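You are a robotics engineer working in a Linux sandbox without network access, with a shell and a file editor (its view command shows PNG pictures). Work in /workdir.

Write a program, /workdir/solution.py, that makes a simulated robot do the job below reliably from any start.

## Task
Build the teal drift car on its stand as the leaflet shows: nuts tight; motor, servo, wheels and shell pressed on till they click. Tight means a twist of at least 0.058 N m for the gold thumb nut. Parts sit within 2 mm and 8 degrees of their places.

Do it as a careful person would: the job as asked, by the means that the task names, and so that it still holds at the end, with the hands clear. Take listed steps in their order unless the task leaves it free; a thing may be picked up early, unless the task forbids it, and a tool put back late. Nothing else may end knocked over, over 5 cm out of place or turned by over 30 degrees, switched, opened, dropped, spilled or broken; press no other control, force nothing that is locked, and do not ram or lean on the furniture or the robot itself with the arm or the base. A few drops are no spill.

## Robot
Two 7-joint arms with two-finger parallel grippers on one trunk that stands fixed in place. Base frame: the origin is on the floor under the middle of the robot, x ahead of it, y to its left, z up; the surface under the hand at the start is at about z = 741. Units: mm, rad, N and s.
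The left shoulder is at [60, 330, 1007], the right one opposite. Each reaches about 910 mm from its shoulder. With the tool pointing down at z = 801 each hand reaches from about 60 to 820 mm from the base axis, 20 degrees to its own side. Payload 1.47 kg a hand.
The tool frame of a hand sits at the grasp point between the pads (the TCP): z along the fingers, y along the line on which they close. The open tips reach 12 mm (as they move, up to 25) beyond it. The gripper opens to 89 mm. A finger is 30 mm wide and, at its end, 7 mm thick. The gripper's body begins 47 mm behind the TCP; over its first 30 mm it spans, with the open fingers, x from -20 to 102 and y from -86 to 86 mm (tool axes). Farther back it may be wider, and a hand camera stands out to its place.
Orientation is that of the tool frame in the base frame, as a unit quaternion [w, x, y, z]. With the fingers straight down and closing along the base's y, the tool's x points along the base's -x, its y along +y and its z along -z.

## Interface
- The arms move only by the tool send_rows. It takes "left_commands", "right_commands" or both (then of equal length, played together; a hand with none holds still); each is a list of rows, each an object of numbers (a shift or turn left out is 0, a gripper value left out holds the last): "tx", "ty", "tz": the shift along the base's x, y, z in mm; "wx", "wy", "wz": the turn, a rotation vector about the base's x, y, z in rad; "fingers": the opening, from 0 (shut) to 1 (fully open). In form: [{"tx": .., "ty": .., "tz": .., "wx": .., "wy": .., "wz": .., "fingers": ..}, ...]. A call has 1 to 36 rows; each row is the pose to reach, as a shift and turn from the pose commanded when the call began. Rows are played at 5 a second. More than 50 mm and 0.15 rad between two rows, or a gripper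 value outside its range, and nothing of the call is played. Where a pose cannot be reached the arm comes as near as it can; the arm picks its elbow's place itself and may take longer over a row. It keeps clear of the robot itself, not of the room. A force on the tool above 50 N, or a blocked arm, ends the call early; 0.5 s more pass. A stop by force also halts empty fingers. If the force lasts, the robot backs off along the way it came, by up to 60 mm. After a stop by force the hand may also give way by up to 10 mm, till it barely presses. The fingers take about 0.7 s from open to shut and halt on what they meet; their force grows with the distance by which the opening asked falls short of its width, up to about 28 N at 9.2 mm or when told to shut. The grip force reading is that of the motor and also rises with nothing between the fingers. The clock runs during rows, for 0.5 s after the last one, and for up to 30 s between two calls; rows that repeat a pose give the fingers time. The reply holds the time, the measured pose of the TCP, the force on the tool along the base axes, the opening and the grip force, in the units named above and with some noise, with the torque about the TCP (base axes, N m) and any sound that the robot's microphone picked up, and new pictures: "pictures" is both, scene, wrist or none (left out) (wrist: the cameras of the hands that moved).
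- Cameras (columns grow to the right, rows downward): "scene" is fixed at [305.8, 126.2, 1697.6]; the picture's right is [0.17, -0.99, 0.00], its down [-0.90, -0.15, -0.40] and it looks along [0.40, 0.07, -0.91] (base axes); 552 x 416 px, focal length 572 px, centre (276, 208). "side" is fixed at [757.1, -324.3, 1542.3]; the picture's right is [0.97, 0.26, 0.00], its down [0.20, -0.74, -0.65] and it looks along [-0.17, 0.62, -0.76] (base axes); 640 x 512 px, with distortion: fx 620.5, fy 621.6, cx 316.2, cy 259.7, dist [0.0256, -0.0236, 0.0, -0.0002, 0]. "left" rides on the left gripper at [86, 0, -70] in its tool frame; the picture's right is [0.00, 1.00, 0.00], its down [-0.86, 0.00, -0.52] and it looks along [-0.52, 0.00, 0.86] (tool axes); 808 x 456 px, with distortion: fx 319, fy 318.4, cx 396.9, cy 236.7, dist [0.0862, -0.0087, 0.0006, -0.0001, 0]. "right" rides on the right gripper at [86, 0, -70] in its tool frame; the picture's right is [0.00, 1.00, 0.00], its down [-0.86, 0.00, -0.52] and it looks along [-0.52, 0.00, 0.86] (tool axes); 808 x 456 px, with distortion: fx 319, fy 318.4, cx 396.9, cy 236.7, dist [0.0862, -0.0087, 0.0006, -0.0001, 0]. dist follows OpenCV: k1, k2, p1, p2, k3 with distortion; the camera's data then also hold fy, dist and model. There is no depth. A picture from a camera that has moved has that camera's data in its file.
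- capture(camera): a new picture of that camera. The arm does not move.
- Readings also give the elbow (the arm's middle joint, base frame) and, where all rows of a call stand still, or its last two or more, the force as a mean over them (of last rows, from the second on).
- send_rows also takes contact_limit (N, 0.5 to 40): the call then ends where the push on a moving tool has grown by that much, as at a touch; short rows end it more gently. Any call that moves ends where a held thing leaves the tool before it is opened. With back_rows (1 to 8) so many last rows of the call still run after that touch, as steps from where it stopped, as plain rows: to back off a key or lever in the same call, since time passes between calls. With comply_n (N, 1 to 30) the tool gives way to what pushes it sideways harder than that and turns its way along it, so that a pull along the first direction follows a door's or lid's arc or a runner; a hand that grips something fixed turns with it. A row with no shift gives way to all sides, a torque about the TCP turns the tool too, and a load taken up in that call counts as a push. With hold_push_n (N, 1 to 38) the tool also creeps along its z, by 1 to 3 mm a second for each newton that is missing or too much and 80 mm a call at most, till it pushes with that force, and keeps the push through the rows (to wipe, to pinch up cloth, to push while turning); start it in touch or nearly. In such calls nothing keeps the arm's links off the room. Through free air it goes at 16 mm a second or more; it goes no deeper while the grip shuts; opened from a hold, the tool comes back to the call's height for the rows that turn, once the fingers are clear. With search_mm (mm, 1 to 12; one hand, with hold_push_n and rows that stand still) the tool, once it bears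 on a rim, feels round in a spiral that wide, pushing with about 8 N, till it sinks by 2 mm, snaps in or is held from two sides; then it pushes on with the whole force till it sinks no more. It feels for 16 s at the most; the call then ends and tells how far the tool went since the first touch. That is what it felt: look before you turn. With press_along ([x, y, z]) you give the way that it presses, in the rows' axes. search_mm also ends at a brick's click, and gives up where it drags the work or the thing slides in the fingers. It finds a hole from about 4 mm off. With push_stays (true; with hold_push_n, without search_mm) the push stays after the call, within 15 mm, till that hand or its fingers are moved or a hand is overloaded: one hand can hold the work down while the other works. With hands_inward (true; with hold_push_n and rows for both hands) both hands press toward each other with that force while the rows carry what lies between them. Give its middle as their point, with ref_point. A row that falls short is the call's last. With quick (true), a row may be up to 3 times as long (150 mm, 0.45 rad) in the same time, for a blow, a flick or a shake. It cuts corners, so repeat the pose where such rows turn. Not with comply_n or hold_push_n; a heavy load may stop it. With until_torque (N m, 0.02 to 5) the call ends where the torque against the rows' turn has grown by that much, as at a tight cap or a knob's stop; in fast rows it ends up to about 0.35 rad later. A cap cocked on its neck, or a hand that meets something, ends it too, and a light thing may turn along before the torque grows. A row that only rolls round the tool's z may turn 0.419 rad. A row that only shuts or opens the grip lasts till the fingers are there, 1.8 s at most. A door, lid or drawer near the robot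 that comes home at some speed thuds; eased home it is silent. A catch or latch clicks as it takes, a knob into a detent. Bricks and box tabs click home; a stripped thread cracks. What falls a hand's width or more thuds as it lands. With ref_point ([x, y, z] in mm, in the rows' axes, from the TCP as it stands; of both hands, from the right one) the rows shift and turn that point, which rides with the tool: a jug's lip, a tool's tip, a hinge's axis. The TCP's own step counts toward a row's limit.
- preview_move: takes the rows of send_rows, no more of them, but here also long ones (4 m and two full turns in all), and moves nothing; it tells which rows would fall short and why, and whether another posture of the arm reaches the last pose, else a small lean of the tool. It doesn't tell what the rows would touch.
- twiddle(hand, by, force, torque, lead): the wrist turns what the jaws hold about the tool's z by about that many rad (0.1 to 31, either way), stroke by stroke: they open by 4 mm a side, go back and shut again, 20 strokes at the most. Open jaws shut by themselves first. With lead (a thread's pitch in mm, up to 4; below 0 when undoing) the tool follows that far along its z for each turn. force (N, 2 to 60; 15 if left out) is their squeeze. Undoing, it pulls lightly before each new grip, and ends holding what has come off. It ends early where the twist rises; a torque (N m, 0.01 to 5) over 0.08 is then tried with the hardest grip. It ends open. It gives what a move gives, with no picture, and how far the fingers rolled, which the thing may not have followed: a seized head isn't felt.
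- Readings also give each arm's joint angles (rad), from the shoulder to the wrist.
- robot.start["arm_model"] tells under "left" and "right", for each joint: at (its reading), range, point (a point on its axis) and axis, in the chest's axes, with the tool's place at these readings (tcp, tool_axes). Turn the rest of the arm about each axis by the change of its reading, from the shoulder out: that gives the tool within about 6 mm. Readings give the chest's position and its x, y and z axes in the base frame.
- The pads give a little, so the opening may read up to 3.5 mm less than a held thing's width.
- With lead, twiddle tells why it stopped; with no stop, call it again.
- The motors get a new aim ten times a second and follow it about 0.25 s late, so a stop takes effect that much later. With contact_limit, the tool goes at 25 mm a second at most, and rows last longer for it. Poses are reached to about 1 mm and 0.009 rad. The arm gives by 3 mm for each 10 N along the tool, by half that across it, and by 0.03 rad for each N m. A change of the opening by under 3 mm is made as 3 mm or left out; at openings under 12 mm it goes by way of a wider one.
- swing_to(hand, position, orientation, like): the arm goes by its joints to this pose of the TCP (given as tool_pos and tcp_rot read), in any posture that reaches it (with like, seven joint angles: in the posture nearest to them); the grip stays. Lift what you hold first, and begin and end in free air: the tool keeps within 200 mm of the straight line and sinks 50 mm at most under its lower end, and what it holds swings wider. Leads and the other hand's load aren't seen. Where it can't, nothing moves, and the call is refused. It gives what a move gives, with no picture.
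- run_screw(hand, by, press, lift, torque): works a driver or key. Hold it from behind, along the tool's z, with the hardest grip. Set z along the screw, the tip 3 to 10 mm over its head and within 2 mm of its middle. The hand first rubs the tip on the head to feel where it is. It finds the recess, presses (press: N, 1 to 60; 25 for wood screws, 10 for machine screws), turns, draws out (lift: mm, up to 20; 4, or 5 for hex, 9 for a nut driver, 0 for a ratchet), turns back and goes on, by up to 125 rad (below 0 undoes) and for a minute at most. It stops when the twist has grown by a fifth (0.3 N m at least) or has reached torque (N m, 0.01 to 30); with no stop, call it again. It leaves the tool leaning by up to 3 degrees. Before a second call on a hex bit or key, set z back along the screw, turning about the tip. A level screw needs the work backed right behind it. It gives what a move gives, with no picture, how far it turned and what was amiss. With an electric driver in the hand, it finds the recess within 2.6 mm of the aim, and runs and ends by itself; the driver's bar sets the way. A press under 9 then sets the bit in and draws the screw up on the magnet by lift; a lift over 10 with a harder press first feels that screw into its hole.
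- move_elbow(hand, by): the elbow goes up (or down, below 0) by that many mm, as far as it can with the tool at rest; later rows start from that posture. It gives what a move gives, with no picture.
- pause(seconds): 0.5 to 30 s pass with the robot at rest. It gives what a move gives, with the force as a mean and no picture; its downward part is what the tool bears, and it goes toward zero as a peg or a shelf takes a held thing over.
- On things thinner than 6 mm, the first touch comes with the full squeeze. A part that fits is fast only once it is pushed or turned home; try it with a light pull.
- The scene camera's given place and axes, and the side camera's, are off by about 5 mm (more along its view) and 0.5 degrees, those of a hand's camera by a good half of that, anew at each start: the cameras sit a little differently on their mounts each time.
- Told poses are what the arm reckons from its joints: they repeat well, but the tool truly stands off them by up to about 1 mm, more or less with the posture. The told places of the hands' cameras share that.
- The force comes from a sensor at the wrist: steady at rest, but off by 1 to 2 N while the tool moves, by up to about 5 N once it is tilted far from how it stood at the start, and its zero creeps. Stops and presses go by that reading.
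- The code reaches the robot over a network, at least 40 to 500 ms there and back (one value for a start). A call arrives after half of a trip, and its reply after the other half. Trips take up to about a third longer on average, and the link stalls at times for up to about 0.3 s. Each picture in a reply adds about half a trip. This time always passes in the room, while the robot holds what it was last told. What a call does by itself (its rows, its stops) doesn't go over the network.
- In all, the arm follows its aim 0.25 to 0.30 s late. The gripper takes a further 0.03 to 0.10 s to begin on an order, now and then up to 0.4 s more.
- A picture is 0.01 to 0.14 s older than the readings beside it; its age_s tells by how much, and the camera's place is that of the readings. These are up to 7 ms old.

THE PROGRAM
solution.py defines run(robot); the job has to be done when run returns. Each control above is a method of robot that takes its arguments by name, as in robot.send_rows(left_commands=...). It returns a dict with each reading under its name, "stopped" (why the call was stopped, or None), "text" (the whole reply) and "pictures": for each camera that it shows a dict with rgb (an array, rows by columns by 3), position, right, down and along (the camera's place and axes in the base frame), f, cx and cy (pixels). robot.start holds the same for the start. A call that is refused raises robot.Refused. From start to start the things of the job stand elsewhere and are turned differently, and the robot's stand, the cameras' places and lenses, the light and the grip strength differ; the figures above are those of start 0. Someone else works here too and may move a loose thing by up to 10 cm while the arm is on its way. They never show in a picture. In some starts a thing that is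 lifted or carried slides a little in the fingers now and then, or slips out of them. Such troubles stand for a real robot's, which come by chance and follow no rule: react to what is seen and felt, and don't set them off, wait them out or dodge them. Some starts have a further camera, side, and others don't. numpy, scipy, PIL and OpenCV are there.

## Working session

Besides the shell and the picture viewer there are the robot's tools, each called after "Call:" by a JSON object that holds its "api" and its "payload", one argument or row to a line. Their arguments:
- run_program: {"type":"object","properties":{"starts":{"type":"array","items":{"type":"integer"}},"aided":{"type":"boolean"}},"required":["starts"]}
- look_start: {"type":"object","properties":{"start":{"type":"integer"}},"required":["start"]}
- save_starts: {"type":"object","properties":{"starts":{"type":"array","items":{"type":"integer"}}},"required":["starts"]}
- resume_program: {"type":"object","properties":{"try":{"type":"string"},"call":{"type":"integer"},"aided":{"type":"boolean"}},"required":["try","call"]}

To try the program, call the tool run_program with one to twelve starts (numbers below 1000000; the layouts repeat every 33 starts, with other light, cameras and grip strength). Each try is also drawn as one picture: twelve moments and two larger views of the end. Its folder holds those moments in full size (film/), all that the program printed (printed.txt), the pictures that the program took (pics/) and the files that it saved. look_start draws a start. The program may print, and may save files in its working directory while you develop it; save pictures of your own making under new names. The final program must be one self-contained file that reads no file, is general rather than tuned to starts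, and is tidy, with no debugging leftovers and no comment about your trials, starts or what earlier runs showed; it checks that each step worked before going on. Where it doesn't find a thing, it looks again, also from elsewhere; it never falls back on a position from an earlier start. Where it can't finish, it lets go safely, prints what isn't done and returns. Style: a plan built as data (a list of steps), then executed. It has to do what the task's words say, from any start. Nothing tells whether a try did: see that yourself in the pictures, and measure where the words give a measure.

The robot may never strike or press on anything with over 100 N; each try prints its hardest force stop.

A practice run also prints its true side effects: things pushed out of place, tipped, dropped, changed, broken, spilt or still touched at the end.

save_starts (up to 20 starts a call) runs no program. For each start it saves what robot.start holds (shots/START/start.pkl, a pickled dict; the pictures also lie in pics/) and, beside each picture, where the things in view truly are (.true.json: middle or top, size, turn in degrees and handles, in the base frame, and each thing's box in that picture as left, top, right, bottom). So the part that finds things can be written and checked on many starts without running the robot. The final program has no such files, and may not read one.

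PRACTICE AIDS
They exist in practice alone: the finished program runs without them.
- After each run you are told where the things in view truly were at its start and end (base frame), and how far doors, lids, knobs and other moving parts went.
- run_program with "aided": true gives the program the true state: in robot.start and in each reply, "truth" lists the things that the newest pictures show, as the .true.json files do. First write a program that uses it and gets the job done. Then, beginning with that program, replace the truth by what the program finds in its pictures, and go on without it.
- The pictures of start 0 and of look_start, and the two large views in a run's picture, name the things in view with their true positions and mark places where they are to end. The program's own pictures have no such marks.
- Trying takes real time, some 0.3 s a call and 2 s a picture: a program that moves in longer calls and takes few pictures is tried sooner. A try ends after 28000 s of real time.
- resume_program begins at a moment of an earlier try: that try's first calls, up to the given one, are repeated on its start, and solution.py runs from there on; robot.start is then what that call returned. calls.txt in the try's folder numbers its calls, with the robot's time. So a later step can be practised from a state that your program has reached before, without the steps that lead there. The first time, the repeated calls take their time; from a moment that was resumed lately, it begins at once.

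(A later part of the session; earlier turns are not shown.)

Call:
{"api": "run_program", "payload": {
  "starts": [2,7,9],
  "aided": true
}}

```text
start 2: the program ran to its end; ended at 1968 s after 782 calls; force stops 0; side effects: none; picture: runs/018_start2/film.png
truly, at the start (base frame, mm): green speed controller middle [432.0, 151.0, 745.0], turned -16.0 degrees; yellow battery middle [513.0, 244.0, 747.0], turned -61.0 degrees; pink foam bumper middle [765.0, 465.0, 747.0], turned -36.0 degrees; red top deck middle [680.0, 72.0, 754.0], turned -120.0 degrees; orange kit motor middle [550.0, 140.0, 750.0], turned -116.0 degrees; blue steering servo middle [663.0, 284.0, 749.0], turned 61.0 degrees; gold thumb nut middle [759.0, 369.0, 748.0], turned 22.0 degrees; gold thumb nut middle [448.0, -11.0, 746.0], turned 179.0 degrees; white-spoked kit wheel middle [563.0, 345.0, 758.0], turned -12.0 degrees; white-spoked kit wheel middle [606.0, 335.0, 758.0], turned -12.0 degrees; white-spoked kit wheel middle [590.0, 13.0, 758.0], turned -176.0 degrees; white-spoked kit wheel middle [634.0, 16.0, 758.0], turned -176.0 degrees; teal body shell middle [779.0, 237.0, 764.0], turned 178.0 degrees; wheel rack middle [583.0, 340.0, 746.0], turned -102.0 degrees; wheel rack middle [611.0, 14.0, 746.0], turned -86.0 degrees; kit chassis middle [655.0, 175.0, 810.0], turned -90.0 degrees
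truly, at the end (base frame, mm): green speed controller middle [668.0, 175.0, 804.0], turned 89.0 degrees; yellow battery middle [650.0, 175.0, 804.0], turned 89.0 degrees; pink foam bumper middle [588.0, 176.0, 804.0], turned 89.0 degrees; red top deck middle [659.0, 175.0, 812.0], turned 89.0 degrees; orange kit motor middle [718.0, 172.0, 807.0], turned -91.0 degrees; blue steering servo middle [623.0, 176.0, 806.0], turned -91.0 degrees; gold thumb nut middle [636.0, 176.0, 819.0], turned 108.0 degrees; gold thumb nut middle [448.0, -11.0, 746.0], turned 179.0 degrees; white-spoked kit wheel middle [563.0, 345.0, 758.0], turned -12.0 degrees; white-spoked kit wheel middle [606.0, 335.0, 758.0], turned -12.0 degrees; white-spoked kit wheel middle [590.0, 13.0, 758.0], turned -176.0 degrees; white-spoked kit wheel middle [634.0, 16.0, 758.0], turned -176.0 degrees; teal body shell middle [779.0, 237.0, 764.0], turned 178.0 degrees; green start lamp middle [540.0, -290.0, 755.0], turned -81.0 degrees; wheel rack middle [583.0, 340.0, 746.0], turned -102.0 degrees; blue gantry beam middle [552.0, -525.0, 755.0], turned -90.0 degrees
tighten the front nut: the nut does not come tight
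tighten the front nut: the nut does not come tight
tighten the front nut: the nut does not come tight
tighten the front nut: the nut does not come tight
tighten the front nut: the nut does not come tight
tighten the front nut: the nut does not come tight
not done: tighten the front nut
not done: tighten the rear nut
not done: press the front right wheel on
not done: press the rear right wheel on
not done: press the front left wheel on
not done: press the rear left wheel on
not done: press the shell on

start 7: the program ran to its end; ended at 5114 s after 3342 calls; force stops 0; side effects: none; picture: runs/018_start7/film.png
truly, at the start (base frame, mm): green speed controller middle [707.0, 221.0, 747.0], turned 103.0 degrees; yellow battery middle [545.0, 136.0, 747.0], turned 45.0 degrees; pink foam bumper middle [570.0, 402.0, 747.0], turned 81.0 degrees; red top deck middle [744.0, 43.0, 754.0], turned -111.0 degrees; orange kit motor middle [634.0, 239.0, 750.0], turned -113.0 degrees; blue steering servo middle [668.0, 372.0, 749.0], turned 93.0 degrees; gold thumb nut middle [711.0, 365.0, 748.0], turned -169.0 degrees; gold thumb nut middle [461.0, 46.0, 746.0], turned 47.0 degrees; white-spoked kit wheel middle [627.0, 317.0, 758.0], turned -23.0 degrees; white-spoked kit wheel middle [668.0, 300.0, 758.0], turned -23.0 degrees; white-spoked kit wheel middle [624.0, 21.0, 758.0], turned -171.0 degrees; white-spoked kit wheel middle [667.0, 28.0, 758.0], turned -171.0 degrees; teal body shell middle [544.0, -121.0, 764.0], turned 131.0 degrees; wheel rack middle [647.0, 309.0, 746.0], turned -113.0 degrees; kit chassis middle [655.0, 125.0, 810.0], turned -90.0 degrees
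truly, at the end (base frame, mm): green speed controller middle [669.0, 125.0, 804.0], turned 88.0 degrees; yellow battery middle [650.0, 126.0, 804.0], turned -91.0 degrees; pink foam bumper middle [588.0, 127.0, 804.0], turned -91.0 degrees; red top deck middle [660.0, 125.0, 812.0], turned -91.0 degrees; orange kit motor middle [718.0, 122.0, 807.0], turned -90.0 degrees; blue steering servo middle [623.0, 126.0, 806.0], turned -91.0 degrees; gold thumb nut middle [683.0, 125.0, 819.0], turned -21.0 degrees; gold thumb nut middle [636.0, 126.0, 819.0], turned 32.0 degrees; white-spoked kit wheel middle [627.0, 317.0, 758.0], turned -23.0 degrees; white-spoked kit wheel middle [668.0, 300.0, 758.0], turned -23.0 degrees; white-spoked kit wheel middle [624.0, 21.0, 758.0], turned -171.0 degrees; white-spoked kit wheel middle [667.0, 28.0, 758.0], turned -171.0 degrees; teal body shell middle [544.0, -121.0, 764.0], turned 131.0 degrees; green start lamp middle [540.0, -340.0, 755.0], turned -81.0 degrees; red start lamp middle [608.0, -310.0, 755.0], turned -84.0 degrees; wheel rack middle [647.0, 309.0, 746.0], turned -113.0 degrees
tighten the rear nut: the nut does not come tight
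tighten the rear nut: the nut does not come tight
tighten the rear nut: the nut does not come tight
tighten the rear nut: the nut does not come tight
tighten the rear nut: the nut does not come tight
tighten the rear nut: the nut does not come tight
not done: tighten the rear nut
not done: press the front right wheel on
not done: press the rear right wheel on
not done: press the front left wheel on
not done: press the rear left wheel on
not done: press the shell on

start 9: the program ran to its end; ended at 4445 s after 2321 calls; force stops 0; side effects: none; picture: runs/018_start9/film.png
truly, at the start (base frame, mm): green speed controller middle [702.0, 273.0, 747.0], turned 139.0 degrees; yellow battery middle [499.0, 123.0, 747.0], turned -172.0 degrees; pink foam bumper middle [636.0, 335.0, 747.0], turned -65.0 degrees; red top deck middle [761.0, -12.0, 754.0], turned -64.0 degrees; orange kit motor middle [627.0, 402.0, 750.0], turned -14.0 degrees; blue steering servo middle [564.0, 247.0, 749.0], turned -1.0 degrees; gold thumb nut middle [465.0, 87.0, 746.0], turned 121.0 degrees; gold thumb nut middle [772.0, 61.0, 748.0], turned 174.0 degrees; white-spoked kit wheel middle [626.0, 185.0, 758.0], turned 4.0 degrees; white-spoked kit wheel middle [670.0, 187.0, 758.0], turned 4.0 degrees; white-spoked kit wheel middle [547.0, 29.0, 758.0], turned -171.0 degrees; white-spoked kit wheel middle [590.0, 36.0, 758.0], turned -171.0 degrees; teal body shell middle [669.0, -159.0, 764.0], turned -155.0 degrees; green start lamp middle [540.0, -340.0, 755.0], turned -81.0 degrees; red start lamp middle [608.0, -310.0, 755.0], turned -84.0 degrees; wheel rack middle [568.0, 32.0, 746.0], turned -81.0 degrees
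truly, at the end (base frame, mm): green speed controller middle [669.0, 125.0, 804.0], turned 88.0 degrees; yellow battery middle [650.0, 125.0, 804.0], turned 89.0 degrees; pink foam bumper middle [588.0, 126.0, 804.0], turned -91.0 degrees; red top deck middle [660.0, 125.0, 812.0], turned -92.0 degrees; orange kit motor middle [718.0, 122.0, 807.0], turned -91.0 degrees; blue steering servo middle [623.0, 126.0, 806.0], turned -91.0 degrees; gold thumb nut middle [636.0, 126.0, 819.0], turned 163.0 degrees; gold thumb nut middle [683.0, 125.0, 819.0], turned 143.0 degrees; white-spoked kit wheel middle [626.0, 185.0, 758.0], turned 4.0 degrees; white-spoked kit wheel middle [670.0, 187.0, 758.0], turned 4.0 degrees; white-spoked kit wheel middle [547.0, 29.0, 758.0], turned -171.0 degrees; white-spoked kit wheel middle [590.0, 36.0, 758.0], turned -171.0 degrees; teal body shell middle [669.0, -159.0, 764.0], turned -155.0 degrees; green start lamp middle [540.0, -340.0, 755.0], turned -81.0 degrees; yellow start lamp middle [593.0, -375.0, 755.0], turned -95.0 degrees; red start lamp middle [608.0, -310.0, 755.0], turned -84.0 degrees
press the motor in: the fingers missed the motor
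set the battery in: the part slipped out of the fingers
tighten the front nut: the nut does not come tight
tighten the front nut: the nut does not come tight
tighten the front nut: the nut does not come tight
tighten the rear nut: the nut does not come tight
tighten the rear nut: the nut does not come tight
tighten the rear nut: the nut does not come tight
tighten the rear nut: the nut does not come tight
tighten the rear nut: the nut does not come tight
tighten the rear nut: the nut does not come tight
not done: tighten the rear nut
not done: press the front right wheel on
not done: press the rear right wheel on
not done: press the front left wheel on
not done: press the rear left wheel on
not done: press the shell on
```

```bash
cd /workdir; grep -n "" runs/018_start2/notes.txt | sed -n 1,150p | cut -d: -f2- | cut -c1-190
```

```text
[14 20s] calibrated left [ 1.32  0.79  5.07  0.09 -0.04 -0.37] 741.52 1120 6
[14 20s] car [655.65 175.77 796.44] [-0.05 -0.08  0.04] 0.77
[14 20s] stock shell(779,237,762) top d(681,73,754) rest(681,73,747) rack(612,15,746) wheel(589,13,758) wheel(634,16,758) rack(584,341,746) wheel(605,336,758) wheel(562,345,758) batte(513,24
[14 20s] == press the motor in
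[14 20s]  take motor left at [550.81 140.56 749.3 ] cost 2.9 axis 0 off 9 depth 3.0 tilt 20 open +12
[19 34s]   options [np.float64(0.63), np.float64(0.35)]
[19 34s]   hover [ 0.09 -0.02 -0.06 -0.06  0.   -0.27]
[21 37s]   near [ 0.45  0.   -0.01 -0.   -0.    0.54] 0.81
[22 39s]   down [ 0.33 -0.16 -0.17 -0.52 -0.05  0.37] [ 0.1  0.1 -0.1] None
[30 48s]   held [-0.03  0.53 -0.02] [ 0.06 -1.99  0.74] 0.79 0.68 28.00
[30 48s]   car [-0.13 -0.44  0.35  0.    0.03  0.2 ] 0.80
[32 49s]   held [-0.07  0.49  0.07] [ 0.07 -1.71  1.04] 0.68 0.69 28.00
[32 49s]   car [-0.42 -0.5   0.3   0.02  0.08  0.2 ] 0.80
[36 55s]   felt [-0.06 -0.01  1.07] [ 0.7 -0.2  3.7] []
[41 61s]   inspect [0.49 0.63 0.74] 1.03 0.90 0.67 0.69
[47 69s]   push 8 [ 0.2  0.  -0.3] [ 0.3 -0.3  7.7] []
[48 70s]   push 12 [ 0.1 -0.1 -0.4] [-0.1  0.3 11.2] []
[49 71s]    HEARD snap
[49 71s]   push 16 [ 0.  -0.1 -1.4] [ 3.  -0.6 14.1] ['snap']
[51 75s] == press the servo in
[51 75s]  take servo left at [663.82 284.14 748.51] cost 2.3 axis 0 off 9 depth 1.0 tilt 0 open +12
[55 82s]   options [np.float64(0.76), np.float64(0.52)]
[55 82s]   hover [ 0.09  0.01 -0.06  0.03 -0.01  0.04]
[57 84s]   near [-0.05  0.26  0.01 -0.   -0.   -0.62] 0.93
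[58 86s]   down [-0.34 -0.08  0.08  0.14 -0.27 -0.24] [-0.1  0.   0.1] None
[64 94s]   held [-0.14  0.44 -0.11] [ 0.07 -0.73 -0.15] 0.85 0.76 22.70
[64 94s]   car [-0.48  0.32  0.2   0.03 -0.06 -0.03] 0.70
[66 96s]   held [-0.1   0.4  -0.06] [ 0.08 -0.7   0.01] 0.81 0.64 22.70
[66 96s]   car [-0.52  0.08  0.06 -0.04 -0.02 -0.1 ] 0.71
[68 100s]   felt [0.42 0.2  0.8 ] [0.4 0.  2.8] []
[73 105s]   inspect [-0.11  0.38  0.43] 0.65 4.30 0.63 0.61
[79 113s]   push 8 [ 0.  -0.1 -0.3] [ 0.5 -0.5  6.3] []
[80 114s]   push 12 [-0.2 -0.7 -0.8] [ 0.1 -0.5 11.1] []
[81 116s]    HEARD snap
[81 116s]   push 16 [-0.1 -0.7 -1.8] [ 0.9  0.  14.9] ['snap']
[83 119s] == set the speed controller in
[83 119s]  take speed controller left at [432.18 151.07 744.96] cost 2.1 axis 0 off -0 depth 0.0 tilt 0 open +12
[87 124s]   options [np.float64(0.83)]
[87 124s]   hover [ 0.17  0.05 -0.25  0.01 -0.02 -3.48]
[89 127s]   near [ 0.13 -0.18  0.01 -0.   -0.   -1.52] 0.86
[90 128s]   down [ 0.2  -0.35 -0.17 -0.15 -0.13 -0.12] [-0.1  0.1  0.1] None
[98 138s]   held [-0.02  0.54 -0.2 ] [ 0.01 -0.86  0.15] 0.73 0.86 26.00
[98 138s]   car [-0.01  0.28  0.04  0.01 -0.08 -0.46] 0.74
[100 140s]   held [-0.05  0.42 -0.12] [ 0.04 -0.96  0.33] 0.48 0.75 26.00
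[100 140s]   car [ 0.17  0.03  0.06 -0.02  0.1  -0.24] 0.68
[102 143s]   felt [ 0.19 -0.39  0.05] [ 0.5 -0.2  2.4] []
[107 149s]   inspect [-0.2  -0.49  0.4 ] 0.45 3.80 0.74 0.73
[107 149s] == set the battery in
[107 149s]  take battery left at [512.83 243.86 746.88] cost 2.3 axis 0 off -0 depth 0.0 tilt 0 open +12
[111 156s]   options [np.float64(0.77)]
[111 156s]   hover [ 0.17 -0.05 -0.02 -0.1   0.07 -0.18]
[113 159s]   near [-0.01 -0.28 -0.01 -0.   -0.    0.37] 0.68
[114 161s]   down [ 0.05 -0.03  0.02  0.25  0.09 -0.17] [ 0.   0.  -0.2] None
[122 172s]   held [-0.32  0.39  0.61] [ 0.07  2.16 -1.52] 0.61 0.60 42.80
[122 172s]   car [ 0.3   0.1   0.08  0.03  0.01 -0.07] 0.71
[124 173s]   held [-0.27  0.46  0.36] [-0.01  2.84 -0.01] 0.69 0.64 42.80
[124 173s]   car [ 0.21 -0.01  0.24  0.06  0.04 -0.11] 0.69
[126 177s]   felt [ 0.08 -0.41 -0.06] [ 0.4 -0.2  2. ] []
[131 183s]   inspect [ 0.9  -0.1   0.65] 1.08 0.70 0.76 0.67
[131 183s] == set the bumper on its pins
[131 183s]  take bumper left at [764.85 464.94 746.54] cost 2.8 axis 0 off -3 depth 1.0 tilt 10 open +12
[135 191s]   options [np.float64(0.85)]
[135 191s]   hover [ 0.35 -0.11 -0.06 -0.02  0.03 -1.21]
[137 194s]   near [ 0.12 -0.57 -0.01  0.    0.    0.33] 0.77
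[138 195s]   down [ 0.38 -0.13  0.22 -0.06 -0.08 -0.06] [0.  0.1 0.1] None
[147 207s]   held [-0.21  0.31 -0.7 ] [-0.01  3.82  0.58] 0.79 0.85 42.00
[147 207s]   car [ 0.22 -0.11 -0.06  0.03 -0.   -0.47] 0.74
[149 209s]   held [-0.26  0.27 -0.67] [-0.01  3.47  0.54] 0.77 0.82 42.00
[149 209s]   car [-0.03 -0.09 -0.19  0.09  0.01 -0.41] 0.75
[151 213s]   felt [0.09 0.07 0.17] [0.3 0.  0.2] []
[156 219s]   inspect [ 0.16 -0.26 -0.15] 0.33 1.50 0.77 0.70
[156 219s] == set the top deck on its studs
[156 219s]  take top deck left at [680.74  72.52 753.63] cost 1.3 axis 0 off -0 depth 3.5 tilt 0 open +12
[160 228s]   options [np.float64(0.8)]
[160 228s]   hover [ 0.15 -0.05  0.12 -0.11 -0.07  0.3 ]
[162 231s]   near [ 0.19 -0.01  0.01 -0.    0.    0.44] 0.92
[163 233s]   down [-0.02 -0.3  -0.5   0.09  0.04  0.6 ] [ 0.2 -0.2 -0.1] None
[169 242s]   held [-0.15  0.26 -0.29] [ 0.07  0.78 -0.68] 0.88 0.74 56.30
[169 242s]   car [ 0.34  0.32 -0.06  0.03  0.07  0.08] 0.75
[171 244s]   held [-0.14  0.21 -0.26] [ 0.08  0.29 -0.61] 0.87 0.75 56.30
[171 244s]   car [0.5  0.12 0.09 0.07 0.11 0.08] 0.68
[173 248s]   felt [ 0.02 -0.3   5.9 ] [0.1 0.  0.1] []
[178 254s]   inspect [-0.27  0.34  1.63] 1.69 1.00 0.76 0.69
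[178 254s] == tighten the front nut
[178 254s]  take nut left at [759.41 369.66 747.48] cost 1.0 axis 0 off -0 depth 3.0 tilt 0 open +12
[182 263s]   options [np.float64(0.75)]
[182 263s]   hover [ 0.35 -0.22 -0.11 -0.03  0.01 -1.46]
[184 266s]   near [ 0.22  0.01 -0.01  0.    0.    0.  ] 0.95
[185 268s]   down [ 0.07 -0.57 -0.52 -0.2  -0.   -0.05] [0.  0.3 0.1] None
[192 277s]   held [-0.05  0.37 -0.38] [0.04 1.32 0.01] 0.85 0.74 12.90
[192 277s]   car [ 0.16 -0.23  0.07  0.04 -0.02 -0.03] 0.67
[194 279s]   held [-0.05  0.43 -0.57] [ 0.02  0.36 -0.01] 0.76 0.57 12.90
[194 279s]   car [ 0.31 -0.36 -0.02  0.08  0.02 -0.08] 0.69
[197 283s]   felt [-0.09 -0.53  4.72] [-2.2  0.3  3.3] []
[202 289s]   inspect [-0.35  0.73  0.3 ] 0.82 0.80 0.76 0.54
[205 294s]   car [ 0.4  -0.43  0.06  0.11 -0.03 -0.11] 0.71
[205 294s]   rolls -1.50 1.50 [ 0.   0.  29.1] [127.28 127.28   0.  ]
[208 303s]   stroke 0 [-0.08 -0.39 -0.07] [-0.6 -0.3  0. ] [ 0.05 -0.01  0.  ] [0.08 0.   0.01] 12.90 15.80 None []
[212 313s]   stroke 1 [-0.18 -0.19  0.23] [-0.7 -0.4  0. ] [0.07 0.02 0.01] [0.12 0.01 0.02] 12.90 15.00 None []
[216 323s]   stroke 2 [-0.38  0.21 -0.07] [-3.   0.8  0.7] [ 0.08 -0.01  0.  ] [0.15 0.09 0.01] 12.90 15.20 None []
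[220 332s]   stroke 3 [-0.48  0.01  0.23] [-2.9  0.9  0.7] [0.05 0.   0.  ] [0.1  0.04 0.02] 12.90 15.80 None []
[224 342s]   stroke 4 [-0.38 -0.09 -0.07] [-0.9  0.2 -0.2] [0.07 0.01 0.01] [ 0.05 -0.02  0.  ] 12.90 16.20 None []
[228 351s]   stroke 5 [-0.28 -0.39 -0.17] [-0.4 -0.2  0.2] [0.07 0.02 0.01] [0.09 0.04 0.02] 12.90 15.60 None []
[232 361s]   stroke 6 [-0.58  0.11 -0.07] [-0.4 -0.1  0.1] [0.07 0.01 0.01] [0.06 0.04 0.01] 12.90 14.70 None []
[236 371s]   stroke 7 [-0.38  0.01 -0.07] [-0.5  0.  -0.2] [ 0.08 -0.01  0.  ] [0.06 0.03 0.  ] 12.90 14.50 None []
[240 381s]   stroke 8 [-0.18 -0.19  0.03] [-1.4 -0.2  0. ] [0.06 0.02 0.01] [ 0.07 -0.01  0.02] 12.90 15.10 None []
[244 390s]   stroke 9 [-0.38  0.01 -0.17] [-0.5 -0.1  0. ] [0.06 0.02 0.01] [0.03 0.05 0.  ] 12.90 15.40 None []
[248 400s]   stroke 10 [-0.38 -0.19  0.33] [-0.3  0.   0.1] [0.05 0.03 0.01] [0.05 0.06 0.02] 12.90 15.30 None []
[252 410s]   stroke 11 [-0.28 -0.09  0.23] [-1.   0.   0.2] [0.05 0.05 0.01] [0.07 0.03 0.  ] 12.90 15.50 None []
[256 420s]   stroke 12 [ 0.52 -0.19  0.23] [-0.3 -0.5 -0.2] [0.03 0.   0.  ] [0.06 0.02 0.01] 12.90 14.30 None []
[260 431s]   stroke 13 [ 0.42 -0.19  0.03] [-0.7  0.   0.1] [0.05 0.03 0.04] [0.03 0.   0.05] 12.90 15.30 None []
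[264 442s]   stroke 14 [ 0.62 -0.29  0.03] [-0.7 -0.3  0.1] [0.04 0.02 0.02] [0.06 0.02 0.02] 12.90 15.10 None []
[268 455s]   stroke 15 [0.42 0.01 0.23] [-0.5 -0.4  0. ] [0.07 0.05 0.  ] [0.07 0.   0.03] 12.90 16.50 None []
[272 468s]   stroke 16 [ 0.12 -0.29  0.13] [-0.4 -0.2  0.3] [0.07 0.03 0.  ] [0.04 0.02 0.03] 12.90 16.10 None []
[276 482s]   stroke 17 [ 0.02 -0.09  0.43] [-0.4 -0.2  0.2] [0.06 0.02 0.  ] [0.06 0.05 0.04] 12.90 15.00 None []
[280 496s]   stroke 18 [ 0.32 -0.19  0.13] [-0.2 -0.5 -0.1] [0.01 0.04 0.  ] [0.09 0.03 0.05] 12.90 15.40 None []
[284 508s]   stroke 19 [0.22 0.11 0.13] [-0.1 -0.3  0.2] [0.06 0.01 0.  ] [0.09 0.02 0.02] 12.90 14.80 None []
[287 513s] TROUBLE the nut does not come tight
[301 533s] stock shell(779,237,762) rack(612,15,746) wheel(590,13,758) wheel(634,16,758) rack(584,341,746) wheel(605,336,758) wheel(562,346,758) rest(681,73,747) nut(446,-10,746 TIPPED)
[304 550s]   car [-0.14 -0.11  0.02  0.11 -0.06 -1.54] 0.72
[304 550s]   rolls -1.50 1.50 [ 0.   0.  29.1] [127.28 127.28   0.  ]
[307 562s]   stroke 0 [ 0.42 -0.21 -0.56] [-0.3  0.   0.7] [0.01 0.02 0.  ] [0.03 0.05 0.03] 12.90 15.30 None []
[311 574s]   stroke 1 [ 0.22 -0.11 -0.26] [-0.3 -0.1  0.6] [0.03 0.02 0.  ] [0.05 0.03 0.04] 12.90 15.20 None []
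[315 584s]   stroke 2 [ 0.12 -0.21  0.14] [ 0.4 -0.1  0.1] [0.06 0.04 0.04] [0.05 0.04 0.01] 12.90 15.50 None []
[319 598s]   stroke 3 [ 0.12 -0.21  0.04] [-0.5 -0.3  0.7] [0.04 0.02 0.  ] [0.06 0.01 0.04] 12.90 15.20 None []
[323 612s]   stroke 4 [-0.08  0.29 -0.66] [-0.5 -0.3  0.6] [0.06 0.04 0.  ] [0.07 0.   0.03] 12.90 15.70 None []
[327 625s]   stroke 5 [0.02 0.09 0.34] [-0.3 -0.2  0.4] [0.05 0.   0.01] [0.06 0.04 0.04] 12.90 15.00 None []
[331 638s]   stroke 6 [ 0.22 -0.11  0.14] [-0.7 -0.3  0.3] [0.05 0.03 0.  ] [ 0.07 -0.01  0.03] 12.90 15.30 None []
[335 650s]   stroke 7 [ 0.02  0.19 -0.06] [-0.6 -0.1  0.6] [ 0.05  0.01 -0.01] [0.06 0.03 0.04] 12.90 15.20 None []
[339 663s]   stroke 8 [0.02 0.09 0.24] [-0.6 -0.4  0.6] [0.09 0.02 0.  ] [ 0.09 -0.01  0.02] 12.90 15.30 None []
[343 674s]   stroke 9 [ 0.02 -0.11 -0.46] [-0.3 -0.1  0.5] [0.06 0.01 0.02] [0.05 0.04 0.03] 12.90 15.40 None []
[347 687s]   stroke 10 [-0.08 -0.11 -0.16] [-0.3  0.   0.3] [0.07 0.03 0.  ] [0.06 0.02 0.03] 12.90 15.00 None []
[351 700s]   stroke 11 [ 0.12 -0.11  0.24] [-0.4 -0.1  0.7] [0.08 0.01 0.  ] [0.05 0.02 0.05] 12.90 14.60 None []
[355 713s]   stroke 12 [ 0.02  0.09 -0.16] [-0.1 -0.1  0.6] [0.03 0.01 0.  ] [ 0.04 -0.02  0.02] 12.90 14.90 None []
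[359 726s]   stroke 13 [ 0.22 -0.11 -0.46] [-0.5  0.1  0.4] [ 0.07 -0.01  0.  ] [ 0.03 -0.04  0.05] 12.90 16.60 None []
[363 739s]   stroke 14 [ 0.32 -0.11 -0.26] [-0.9  0.2  0.7] [ 0.03 -0.02  0.  ] [ 0.03 -0.01  0.05] 12.90 16.50 None []
[367 751s]   stroke 15 [ 0.02 -0.11  0.14] [-0.6  0.   0.8] [ 0.04 -0.01  0.  ] [ 0.04 -0.01  0.03] 12.90 16.50 None []
[371 764s]   stroke 16 [ 0.12 -0.01  0.44] [-0.8  0.1  0.6] [ 0.03 -0.01  0.02] [ 0.04 -0.03  0.05] 12.90 16.60 None []
[375 777s]   stroke 17 [-0.18  0.29  0.14] [-0.8 -0.1  0.6] [ 0.04 -0.01  0.  ] [ 0.06 -0.03  0.06] 12.90 16.00 None []
[379 791s]   stroke 18 [ 0.12 -0.01 -0.06] [-0.7 -0.1  0.7] [0.01 0.02 0.  ] [ 0.06 -0.03  0.04] 12.90 16.60 None []
[383 803s]   stroke 19 [-0.08  0.09 -0.36] [-0.8 -0.1  0.6] [ 0.   -0.02  0.  ] [ 0.04 -0.04  0.03] 12.90 14.30 None []
[386 808s] TROUBLE the nut does not come tight
[400 826s] stock shell(779,237,762) rack(584,340,746) wheel(605,336,758) wheel(562,345,758) rack(612,15,746) wheel(590,13,758) wheel(634,16,758) rest(681,73,747) nut(448,-13,746 TIPPED)
[403 839s]   car [ 0.02 -0.23 -0.    0.05 -0.06 -1.53] 0.73
[403 839s]   rolls -1.50 1.50 [ 0.   0.  29.1] [127.28 127.28   0.  ]
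[406 851s]   stroke 0 [-0.13  0.32 -0.51] [-0.6  0.1  0.4] [ 0.01 -0.06  0.  ] [ 0.03 -0.09  0.02] 12.90 14.40 None []
[410 864s]   stroke 1 [-0.03  0.12 -0.31] [-0.9  0.   0.4] [ 0.01 -0.03  0.  ] [ 0.04 -0.06  0.04] 12.90 14.20 None []
[414 878s]   stroke 2 [ 0.07  0.12 -0.31] [-0.7  0.1  0.5] [ 0.06 -0.05 -0.01] [ 0.01 -0.05  0.01] 12.90 16.70 None []
[418 891s]   stroke 3 [-0.13  0.22  0.29] [-0.8  0.   0.8] [ 0.01 -0.03  0.  ] [ 0.05 -0.06  0.02] 12.90 14.60 None []
[422 903s]   stroke 4 [-0.03  0.22  0.19] [-1.3  0.   0.7] [ 0.05 -0.06  0.  ] [ 0.01 -0.11  0.03] 12.90 14.60 None []
```

```bash
cd /workdir && grep -v "stroke\|  car\|push \|options" runs/018_start9/notes.txt | cut -c1-230 | head -120; tail -1 runs/018_start*/notes.txt
```

```text
[14 24s] calibrated left [ 0.43 -0.65 -0.13 -0.49  0.18  0.13] 741.89 1296 6
[14 24s] car [655.7  125.04 797.09] [-0.02  0.01 -0.03] 0.81
[14 24s] stock shell(669,-160,762) top d(761,-13,754) rest(761,-13,748) rack(568,32,746) wheel(546,29,758) wheel(590,35,759) rack(648,186,746) wheel(626,184,758) wheel(670,187,758) batte(499,123,747) bumpe(637,335,747) speed(702,2
[14 24s] == press the motor in
[14 24s]  take motor left at [627.3  402.   749.71] cost 2.6 axis 0 off -6 depth 3.0 tilt 10 open +12
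[18 39s]   hover [-0.16  0.06 -0.01  0.02 -0.05 -0.29]
[20 42s]   near [ 0.2   0.07  0.   -0.    0.    0.04] 0.02
[21 44s]   down [ 0.25  0.81 -0.34  0.14 -0.11  0.14] [0.  0.1 0.1] None
[22 45s]   width 17.50
[24 48s] TROUBLE the fingers missed the motor
[38 68s] stock shell(670,-160,762) top d(761,-13,754) rest(761,-13,747) rack(568,32,746) wheel(546,29,758) wheel(590,35,758) rack(647,186,746) wheel(625,184,758) wheel(670,187,758) batte(499,123,747) bumpe(637,335,747) speed(702,2
[38 68s]  take motor left at [676.83 385.98 749.86] cost 2.5 axis 0 off -3 depth 4.5 tilt 0 open +12
[42 82s]   hover [-0.14 -0.08  0.03 -0.   -0.07 -0.9 ]
[44 84s]   near [-0.25 -0.27 -0.    0.    0.   -0.13] 0.88
[45 86s]   down [ 0.37 -0.41 -0.21  0.03 -0.14 -0.35] [ 0.2 -0.1  0.1] None
[54 99s]   held [-0.21 -0.16 -0.14] [-0.03 -0.09 -0.41] 0.87 0.68 28.10
[56 101s]   held [-0.1  -0.13  0.24] [-0.1   0.7  -0.07] 0.63 0.55 28.10
[58 104s]   felt [0.27 0.02 1.18] [ 0.3 -0.3  2.5] []
[63 111s]   inspect [-1.11  0.14  0.85] 1.30 1.10 0.60 0.36
[72 126s]    HEARD snap
[74 130s] == press the servo in
[74 130s]  take servo left at [564.51 247.09 748.88] cost 2.6 axis 0 off 9 depth 1.0 tilt 0 open +12
[78 136s]   hover [-0.09 -0.11  0.06 -0.01  0.    0.97]
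[80 139s]   near [-0.09 -0.37  0.01 -0.    0.    0.62] 0.97
[81 141s]   down [ 0.37  0.36  0.12 -0.17 -0.42 -0.12] [ 0.  -0.1  0.1] None
[88 151s]   held [-0.09  0.19 -0.55] [ 0.08 -0.12 -0.37] 0.96 0.79 22.80
[90 153s]   held [-0.06  0.2  -0.56] [ 0.05 -0.41  0.04] 0.84 0.67 22.80
[93 158s]   felt [-0.14 -0.3   1.38] [0.3 0.  4.2] []
[98 164s]   inspect [ 1.56 -0.17  2.26] 2.79 1.20 0.85 0.60
[102 172s]   inspect [ 0.26  0.04 -0.29] 0.37 1.70 0.76 0.70
[111 184s]    HEARD snap
[113 188s] == set the speed controller in
[113 188s]  take speed controller left at [702.31 272.59 747.22] cost 2.5 axis 0 off -0 depth 0.0 tilt 0 open +12
[117 194s]   hover [-0.07 -0.1   0.06  0.01 -0.01 -0.  ]
[119 197s]   near [-0.13 -0.14  0.01  0.    0.    0.09] 0.94
[120 199s]   down [-0.1  -0.08  0.26  0.4   0.14  0.4 ] [-0.1  0.2 -0.1] None
[127 208s]   held [-0.05  0.16 -0.51] [-0.01 -0.81  0.3 ] 0.77 0.86 25.90
[129 210s]   held [-0.05  0.13 -0.47] [ 0.01 -1.02  0.36] 0.66 0.77 25.90
[131 213s]   felt [-0.04 -0.37  0.06] [0.  0.  2.3] []
[136 219s]   inspect [ 2.34 -0.56  4.1 ] 4.65 2.40 0.81 0.70
[140 227s]   inspect [ 0.32 -0.38  1.86] 1.95 4.10 0.83 0.83
[140 227s] == set the battery in
[140 227s]  take battery left at [498.75 122.61 747.2 ] cost 2.3 axis 0 off -0 depth 0.0 tilt 0 open +12
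[144 236s]   hover [ 0.18 -0.04  0.21  0.04 -0.13  0.05]
[146 239s]   near [ 0.05 -0.53 -0.    0.    0.   -0.01] 0.99
[147 241s]   down [-0.3   0.28  0.5   0.11  0.11  0.06] [-0.1  0.   0.1] None
[149 244s] TROUBLE the part slipped out of the fingers
[163 266s] stock shell(669,-160,762) top d(761,-13,754) rest(761,-13,748) rack(568,32,746) wheel(546,29,758) wheel(590,35,758) rack(648,186,746) wheel(626,184,758) wheel(670,187,758) batte(498,123,747) bumpe(637,335,747) nut(772,6
[163 266s]  take battery left at [498.24 123.16 747.34] cost 2.3 axis 0 off -0 depth 0.0 tilt 0 open +12
[168 281s]   hover [-0.07  0.02 -0.   -0.02 -0.17  0.07]
[170 284s]   near [ 0.05 -0.48  0.   -0.    0.   -0.23] 0.71
[171 286s]   down [-0.25 -0.58  0.33  0.05  0.04 -0.54] [-0.2  0.1  0. ] None
[179 297s]   held [-0.31  0.09  0.16] [-0.03  1.62 -0.43] 0.87 0.60 42.70
[181 299s]   held [-0.3   0.03  0.32] [-0.01  7.16 -0.76] 0.85 0.64 42.70
[184 304s]   felt [-0.86  0.    0.03] [ 0.4 -0.1  0.6] []
[189 310s]   inspect [0.91 0.14 0.81] 1.09 2.20 0.80 0.65
[189 310s] == set the bumper on its pins
[189 310s]  take bumper left at [636.83 334.93 746.92] cost 1.7 axis 0 off -0 depth 2.0 tilt 0 open +12
[193 317s]   hover [-0.3  -0.13  0.12  0.03 -0.    0.27]
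[195 320s]   near [ 0.06 -0.15  0.01  0.    0.    0.03] 0.60
[196 322s]   down [ 0.07  0.1  -0.63 -0.19 -0.16  0.38] [ 0.3  0.  -0.2] None
[204 331s]   held [-0.21  0.06  0.24] [-0.03 -0.49  0.49] 0.77 0.84 42.00
[206 333s]   held [-0.24  0.07  0.35] [-0.01  2.42  0.2 ] 0.74 0.81 42.00
[211 340s]   felt [-0.91  1.26 -0.11] [ 1.1 -1.3  2.5] []
[216 347s]   inspect [-0.74  1.68 -0.63] 2.06 1.80 0.97 0.84
[220 354s]   inspect [-0.46  1.83  0.19] 1.89 2.50 0.95 0.90
[220 354s] == set the top deck on its studs
[220 354s]  take top deck left at [761.16 -13.09 753.84] cost 4.1 axis 1 off 6 depth 3.0 tilt 30 open +12
[225 364s]   hover [-0.1  -0.08  0.07  0.06 -0.05 -0.11]
[227 367s]   near [ 0.11 -0.06 -0.02 -0.    0.01 -0.55] 0.93
[228 369s]   down [ 0.34  0.52 -0.13  0.11  0.27  0.02] [ 0.1 -0.2  0.1] None
[234 377s]   held [ 0.09 -0.09  0.4 ] [-0.03 -1.3   0.51] 0.76 0.82 16.10
[236 379s]   held [ 0.14 -0.13  0.22] [-0.02 -1.3   0.34] 0.73 0.83 16.10
[238 383s]   felt [ 0.13 -0.11  6.1 ] [ 0.1 -0.2  0.1] []
[243 389s]   inspect [ 0.29 -0.16  1.28] 1.32 1.10 0.96 0.77
[243 389s] == tighten the front nut
[243 389s]  take nut left at [465.56  86.9  745.82] cost 1.3 axis 0 off -0 depth 2.0 tilt 0 open +12
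[247 398s]   hover [-0.02  0.07 -0.05 -0.01 -0.    0.41]
[249 401s]   near [-0.19 -0.35 -0.    0.    0.   -0.01] 0.65
[250 403s]   down [ 0.36 -0.36 -0.34 -0.14 -0.39 -0.06] [0.  0.  0.1] None
[257 412s]   held [-0.01  0.26  0.09] [0.04 0.72 0.03] 0.81 0.70 12.70
[259 414s]   held [-0.01  0.13  0.13] [0.02 0.71 0.02] 0.78 0.68 12.70
[262 419s]   felt [0.03 0.2  4.16] [0.8 0.5 2.6] []
[267 425s]   inspect [ 0.22  0.46 -0.29] 0.53 0.90 0.74 0.66
[270 431s]   rolls -1.50 1.50 [ 0.   0.  29.1] [127.28 127.28   0.  ]
[352 664s] TROUBLE the nut does not come tight
[366 684s] stock shell(669,-161,762) rack(568,32,746) wheel(546,29,758) wheel(590,35,758) rack(648,186,746) wheel(625,184,758) wheel(670,187,758) rest(761,-13,747) nut(772,61,748)
[369 699s]   rolls -1.50 1.50 [ 0.   0.  29.1] [127.28 127.28   0.  ]
[451 960s] TROUBLE the nut does not come tight
[464 980s] stock shell(669,-160,762) rack(568,32,746) wheel(546,29,759) wheel(590,35,759) rack(648,186,746) wheel(626,184,758) wheel(670,187,758) rest(761,-13,748) nut(772,61,748)
[467 999s]   rolls -1.50 1.50 [ 0.   0.  29.1] [127.28 127.28   0.  ]
[549 1264s] TROUBLE the nut does not come tight
[563 1286s] stock shell(669,-160,762) rack(568,32,746) wheel(546,29,758) wheel(590,35,758) rack(648,186,746) wheel(625,184,758) wheel(670,187,758) rest(761,-13,748) nut(772,61,748)
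[566 1302s]   rolls -1.50 1.50 [ 0.   0.  29.1] [127.28 127.28   0.  ]
[595 1390s] == tighten the rear nut
[595 1390s]  relocating to [535.   -74.96 741.89] [ 0.  0. 90.] 2.99 None
[595 1390s]  take nut left at [772.1   60.84 747.79] cost 1.9 axis 0 off -0 depth 2.0 tilt 10 open +12
[599 1407s]   hover [-0.05 -0.07  0.07 -0.01  0.01  1.12]
[601 1410s]   near [ 0.01 -0.51 -0.   -0.    0.   -0.01] 0.84
[602 1412s]   down [ 0.06 -0.04  0.23  0.07  0.32 -0.06] [-0.3 -0.1 -0.1] None
[609 1423s]   held [-0.05  0.12 -0.15] [0.01 0.59 0.03] 0.85 0.76 12.70
[611 1428s]   laid [ 0.11 -0.23  1.15  0.05  0.44 -0.37] [-0.3  0.4  2.3] None
[613 1431s]  take nut left at [534.7  -75.19 747.78] cost 1.0 axis 0 off -0 depth 3.0 tilt 0 open +12
[616 1434s]   hover [-0.03  0.69 -0.03  0.    0.    0.2 ]
[618 1437s]   near [-0.05  0.05 -0.01  0.    0.   -0.  ] 0.85
[619 1439s]   down [ 0.01 -0.26 -0.2   0.2  -0.2  -0.  ] [-0.2  0.  -0.2] None
[626 1450s]   held [-0.02  0.25 -0.35] [ 0.01  0.5  -0.  ] 0.80 0.70 12.70
[628 1452s]   held [-0.02  0.25 -0.37] [0.01 0.48 0.01] 0.88 0.72 12.70
[631 1456s]   felt [-0.22 -0.35  5.13] [-1.2  0.1  2.9] []
[636 1463s]   inspect [-0.65  0.07  0.22] 0.63 0.70 0.96 0.59
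[639 1466s]   rolls -0.20 0.70 [ 0.   0.  27.6] [127.28 127.28   0.  ]
[905 1931s] TROUBLE the nut does not come tight
[919 1952s] stock shell(669,-160,762) rack(568,32,746) wheel(546,29,758) wheel(590,35,759) rack(647,186,746) wheel(625,184,758) wheel(669,187,758) rest(761,-13,748)
[922 1962s]   rolls -0.20 0.70 [ 0.   0.  27.6] [127.28 127.28   0.  ]
[1188 2448s] TROUBLE the nut does not come tight
[1202 2466s] stock shell(669,-160,762) rack(568,32,746) wheel(546,29,758) wheel(590,36,758) rack(647,186,746) wheel(625,185,758) wheel(670,187,758) rest(761,-13,748)
[1205 2476s]   rolls -0.20 0.70 [ 0.   0.  27.6] [127.28 127.28   0.  ]
[1471 2952s] TROUBLE the nut does not come tight
[1485 2972s] stock shell(669,-160,762) rack(568,32,746) wheel(546,29,759) wheel(590,35,759) rack(648,186,746) wheel(625,184,758) wheel(670,187,758) rest(761,-13,748)
[1488 2982s]   rolls -0.20 0.70 [ 0.   0.  27.6] [127.28 127.28   0.  ]tail: option used in invalid context -- 1
```

```bash
cd /workdir && grep "stroke\|rolls\|TROUB" runs/018_start7/notes.txt | cut -c1-150 | awk 'NR>=11 && NR<=22 || NR>=50 && NR<=66'; grep "felt\|inspect\| take" runs/018_start7/notes.txt | cut -c1-150; ls runs/018_start7/state* runs/018_start2/state* | head -50 | xargs -n1 basename | tr '\n' ' '
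```

```text
[268 432s]   stroke 9 [-0.23 -0.18  0.17] [-0.5  0.1  0.1] [-0.07  0.04 -0.01] [-0.07 -0.04 -0.01] 13.00 14.50 None []
[272 441s]   stroke 10 [-0.13  0.12 -0.03] [-0.2  0.1  0.5] [-0.04  0.01 -0.01] [-0.06  0.    0.  ] 13.00 13.70 None []
[276 450s]   stroke 11 [-0.03 -0.28 -0.23] [0.  0.2 0. ] [-0.01  0.02 -0.01] [-0.1  -0.01 -0.02] 13.00 15.00 None []
[280 458s]   stroke 12 [-0.03 -0.08 -0.13] [-0.2  0.4 -0.1] [-0.06 -0.01  0.  ] [-0.12  0.02 -0.01] 13.00 15.40 None []
[284 467s]   stroke 13 [ 0.17 -0.18 -0.23] [0.4 0.2 0.5] [-0.15  0.03 -0.01] [-0.08  0.06 -0.02] 13.00 14.70 None []
[288 476s]   stroke 14 [-0.13  0.02  0.17] [-0.5  0.5 -0.3] [-0.08  0.02 -0.01] [-0.1   0.03 -0.01] 13.00 14.90 None []
[292 484s]   stroke 15 [-0.03 -0.18 -0.13] [-2.8  1.5  1.4] [-0.06  0.01 -0.01] [-0.12  0.15  0.01] 13.00 14.00 None []
[296 493s]   stroke 16 [ 0.47 -0.08 -0.13] [ 0.4  0.4 -0.3] [-0.14  0.02 -0.02] [-0.13  0.06 -0.01] 13.00 15.30 None []
[300 502s]   stroke 17 [-0.43  0.02 -0.33] [ 0.3  0.3 -0.4] [-0.11  0.07 -0.02] [-0.05  0.04  0.03] 13.00 14.70 None []
[304 513s]   stroke 18 [-0.23  0.52 -0.23] [ 0.3 -0.2 -0.2] [ 0.01  0.06 -0.01] [-0.01  0.02  0.03] 13.00 14.80 None []
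[308 523s]   stroke 19 [-0.13  0.42 -0.43] [0.7 0.4 0. ] [-0.07  0.01 -0.02] [-0.11  0.06  0.03] 13.00 15.40 None []
[312 534s]   stroke 20 [-0.13  0.42 -0.43] [ 0.7 -0.3 -0.2] [-0.1   0.12 -0.01] [-0.04  0.07  0.02] 13.00 14.90 None []
[448 748s]   stroke 20 [ 0.39 -0.01 -0.17] [ 2.7 -0.5  0.1] [-0.05 -0.03 -0.02] [-0.13  0.01 -0.01] 13.00 13.70 None []
[452 753s]   stroke 21 [ 0.09  0.09 -0.57] [ 0.2 -0.7  0. ] [-0.07  0.08 -0.02] [-0.08  0.07 -0.02] 13.00 13.60 None []
[456 758s]   stroke 22 [-0.11 -0.31 -0.77] [-0.5 -0.3 -0.3] [-0.07  0.05 -0.01] [-0.12  0.02 -0.02] 13.00 13.80 None []
[460 764s]   stroke 23 [-0.41  0.09 -0.97] [-0.1 -0.4 -0.2] [-0.07  0.   -0.02] [-0.05  0.02 -0.01] 13.00 14.00 None []
[464 769s]   stroke 24 [-0.31 -0.01 -0.47] [ 0.3 -0.6  0. ] [-0.06  0.   -0.01] [-0.08  0.06 -0.02] 13.00 14.10 None []
[468 774s]   stroke 25 [-0.21  0.19 -0.47] [ 0.3 -0.6 -0.3] [-0.12  0.12 -0.01] [-0.01  0.09 -0.01] 13.00 13.60 None []
[472 780s]   stroke 26 [-0.21 -0.21 -0.57] [-0.1 -1.   0. ] [-0.01  0.05 -0.02] [ 0.    0.07 -0.02] 13.00 14.20 None []
[476 785s]   stroke 27 [-0.01 -0.01 -0.87] [ 0.3 -0.4 -0.2] [-0.11  0.06 -0.01] [-0.08  0.1  -0.02] 13.00 13.70 None []
[480 790s]   stroke 28 [ 0.09 -0.31 -0.27] [ 0.2 -0.3  0.2] [-0.05  0.05 -0.02] [-0.09  0.07 -0.02] 13.00 14.10 None []
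[484 795s]   stroke 29 [ 0.19  0.09 -0.37] [-0.3 -0.3 -0.1] [-0.04  0.06 -0.02] [-0.11  0.04 -0.02] 13.00 14.30 None []
[488 800s]   stroke 30 [-0.41 -0.31 -0.87] [ 0.2 -0.5 -0.1] [-0.06  0.03 -0.02] [-0.05  0.07 -0.03] 13.00 13.90 None []
[492 805s]   stroke 31 [-0.21  0.09 -0.77] [ 0.  -0.3 -0.1] [-0.07  0.07 -0.02] [-0.08  0.04 -0.01] 13.00 14.20 None []
[496 810s]   stroke 32 [ 0.09 -0.01 -0.77] [-0.1 -0.3 -0.1] [-0.03  0.07 -0.01] [-0.12  0.07 -0.03] 13.00 14.00 None []
[500 816s]   stroke 33 [-0.11 -0.11 -0.97] [ 0.   0.  -0.9] [-0.08  0.03 -0.02] [-0.12  0.07 -0.03] 13.00 14.20 None []
[504 822s]   stroke 34 [ 0.19 -0.21 -0.07] [-0.2 -0.5  0.2] [-0.12  0.06 -0.02] [-0.06  0.04 -0.02] 13.00 13.30 None []
[508 827s]   stroke 35 [ 0.09 -0.01 -0.27] [-0.6 -0.4  0.3] [-0.06 -0.05 -0.01] [-0.06 -0.01 -0.01] 13.00 13.50 None []
[512 832s]   stroke 36 [-0.01  0.19 -0.37] [-0.5 -0.4 -0.3] [-0.04  0.03 -0.01] [-0.07 -0.01 -0.03] 13.00 13.70 None []
[14 21s]  take motor left at [633.42 238.14 749.6 ] cost 1.7 axis 0 off 3 depth 4.5 tilt 0 open +12
[33 55s]   felt [ 0.02 -0.47  0.55] [-0.3  0.6  5.1] []
[38 61s]   inspect [ 0.61 -0.02  0.48] 0.79 0.30 0.68 0.67
[49 77s]  take servo left at [668.19 371.25 748.97] cost 3.0 axis 0 off 9 depth 1.0 tilt 0 open +12
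[53 82s]  take servo left at [668.15 371.15 748.99] cost 3.2 axis 0 off 9 depth 1.0 tilt 0 open +12
[74 114s]   felt [0.6  0.03 1.05] [-0.5 -0.2  5.4] []
[79 120s]   inspect [ 1.27 -0.03  1.52] 2.13 1.90 0.76 0.59
[83 128s]   inspect [ 0.41  0.28 -0.01] 0.42 0.70 0.70 0.67
[94 146s]  take speed controller left at [706.91 219.88 747.43] cost 2.6 axis 0 off -0 depth 0.0 tilt 0 open +12
[112 173s]   felt [ 0.08 -0.19 -0.7 ] [-0.1  0.   0.3] []
[117 179s]   inspect [ 1.93 -0.59  3.09] 3.54 3.00 0.71 0.68
[121 187s]   inspect [-0.45  0.07  1.23] 1.21 5.20 0.68 0.85
[121 187s]  take battery left at [543.74 135.44 747.35] cost 2.4 axis 0 off -0 depth 0.0 tilt 0 open +12
[139 217s]   felt [-0.19 -0.41 -0.11] [-0.6  0.5  2.9] []
[144 223s]   inspect [ 1.22 -0.25  0.95] 1.53 0.60 0.76 0.65
[144 223s]  take bumper left at [569.3  401.78 746.59] cost 3.8 axis 0 off -6 depth 3.0 tilt 0 open +6
[169 260s]   felt [-1.55  0.3  -0.27] [ 3.6 -1.6  3.4] []
[174 267s]   inspect [-1.04  0.62 -0.52] 1.18 2.60 0.93 0.83
[174 267s]  take top deck left at [742.78  42.03 754.32] cost 2.3 axis 1 off 2 depth 3.0 tilt 15 open +12
[192 292s]   felt [ 0.13 -0.34  6.28] [ 0.3 -0.2  0.4] []
[197 298s]   inspect [ 0.87 -0.59  1.87] 2.14 0.80 0.87 0.73
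[201 306s]   inspect [ 0.41 -0.36  0.37] 0.66 0.60 0.76 0.78
[201 306s]  take nut left at [459.96  45.07 745.94] cost 1.4 axis 0 off -0 depth 2.0 tilt 0 open +12
[221 335s]   felt [ 0.34 -0.05  4.67] [1.  0.2 2.6] []
[226 341s]   inspect [ 0.21 -1.51 -0.76] 1.65 0.90 0.77 0.62
[338 597s]  take nut left at [710.51 363.89 747.71] cost 1.8 axis 0 off -0 depth 3.0 tilt 0 open +12
[357 626s]   felt [-0.65  0.08  4.34] [-1.2  0.7  3. ] []
[362 633s]   inspect [-0.42  0.06  0.32] 0.52 0.30 1.00 0.61
state_0014_step0.pkl state_0033_over.pkl state_0051_step1.pkl state_0067_over.pkl state_0083_step2.pkl state_0101_over.pkl state_0107_step3.pkl state_0125_over.pkl state_0131_step4.pkl state_0150_over.pkl state_0156_step5.pkl state_0172_over.pkl state_0178_step6.pkl state_0195_over.pkl state_0205_screw.pkl state_0304_screw.pkl state_0403_screw.pkl state_0502_screw.pkl state_0600_screw.pkl state_0699_screw.pkl state_0014_step0.pkl state_0031_over.pkl state_0049_step1.pkl state_0072_over.pkl state_0094_step2.pkl state_0111_over.pkl state_0121_step3.pkl state_0138_over.pkl state_0144_step4.pkl state_0165_over.pkl state_0174_step5.pkl state_0191_over.pkl state_0201_step6.pkl state_0219_over.pkl state_0229_screw.pkl state_0338_step7.pkl state_0355_over.pkl state_0365_screw.pkl state_0864_screw.pkl state_1362_screw.pkl state_1861_screw.pkl state_2360_screw.pkl state_2859_screw.pkl 
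```

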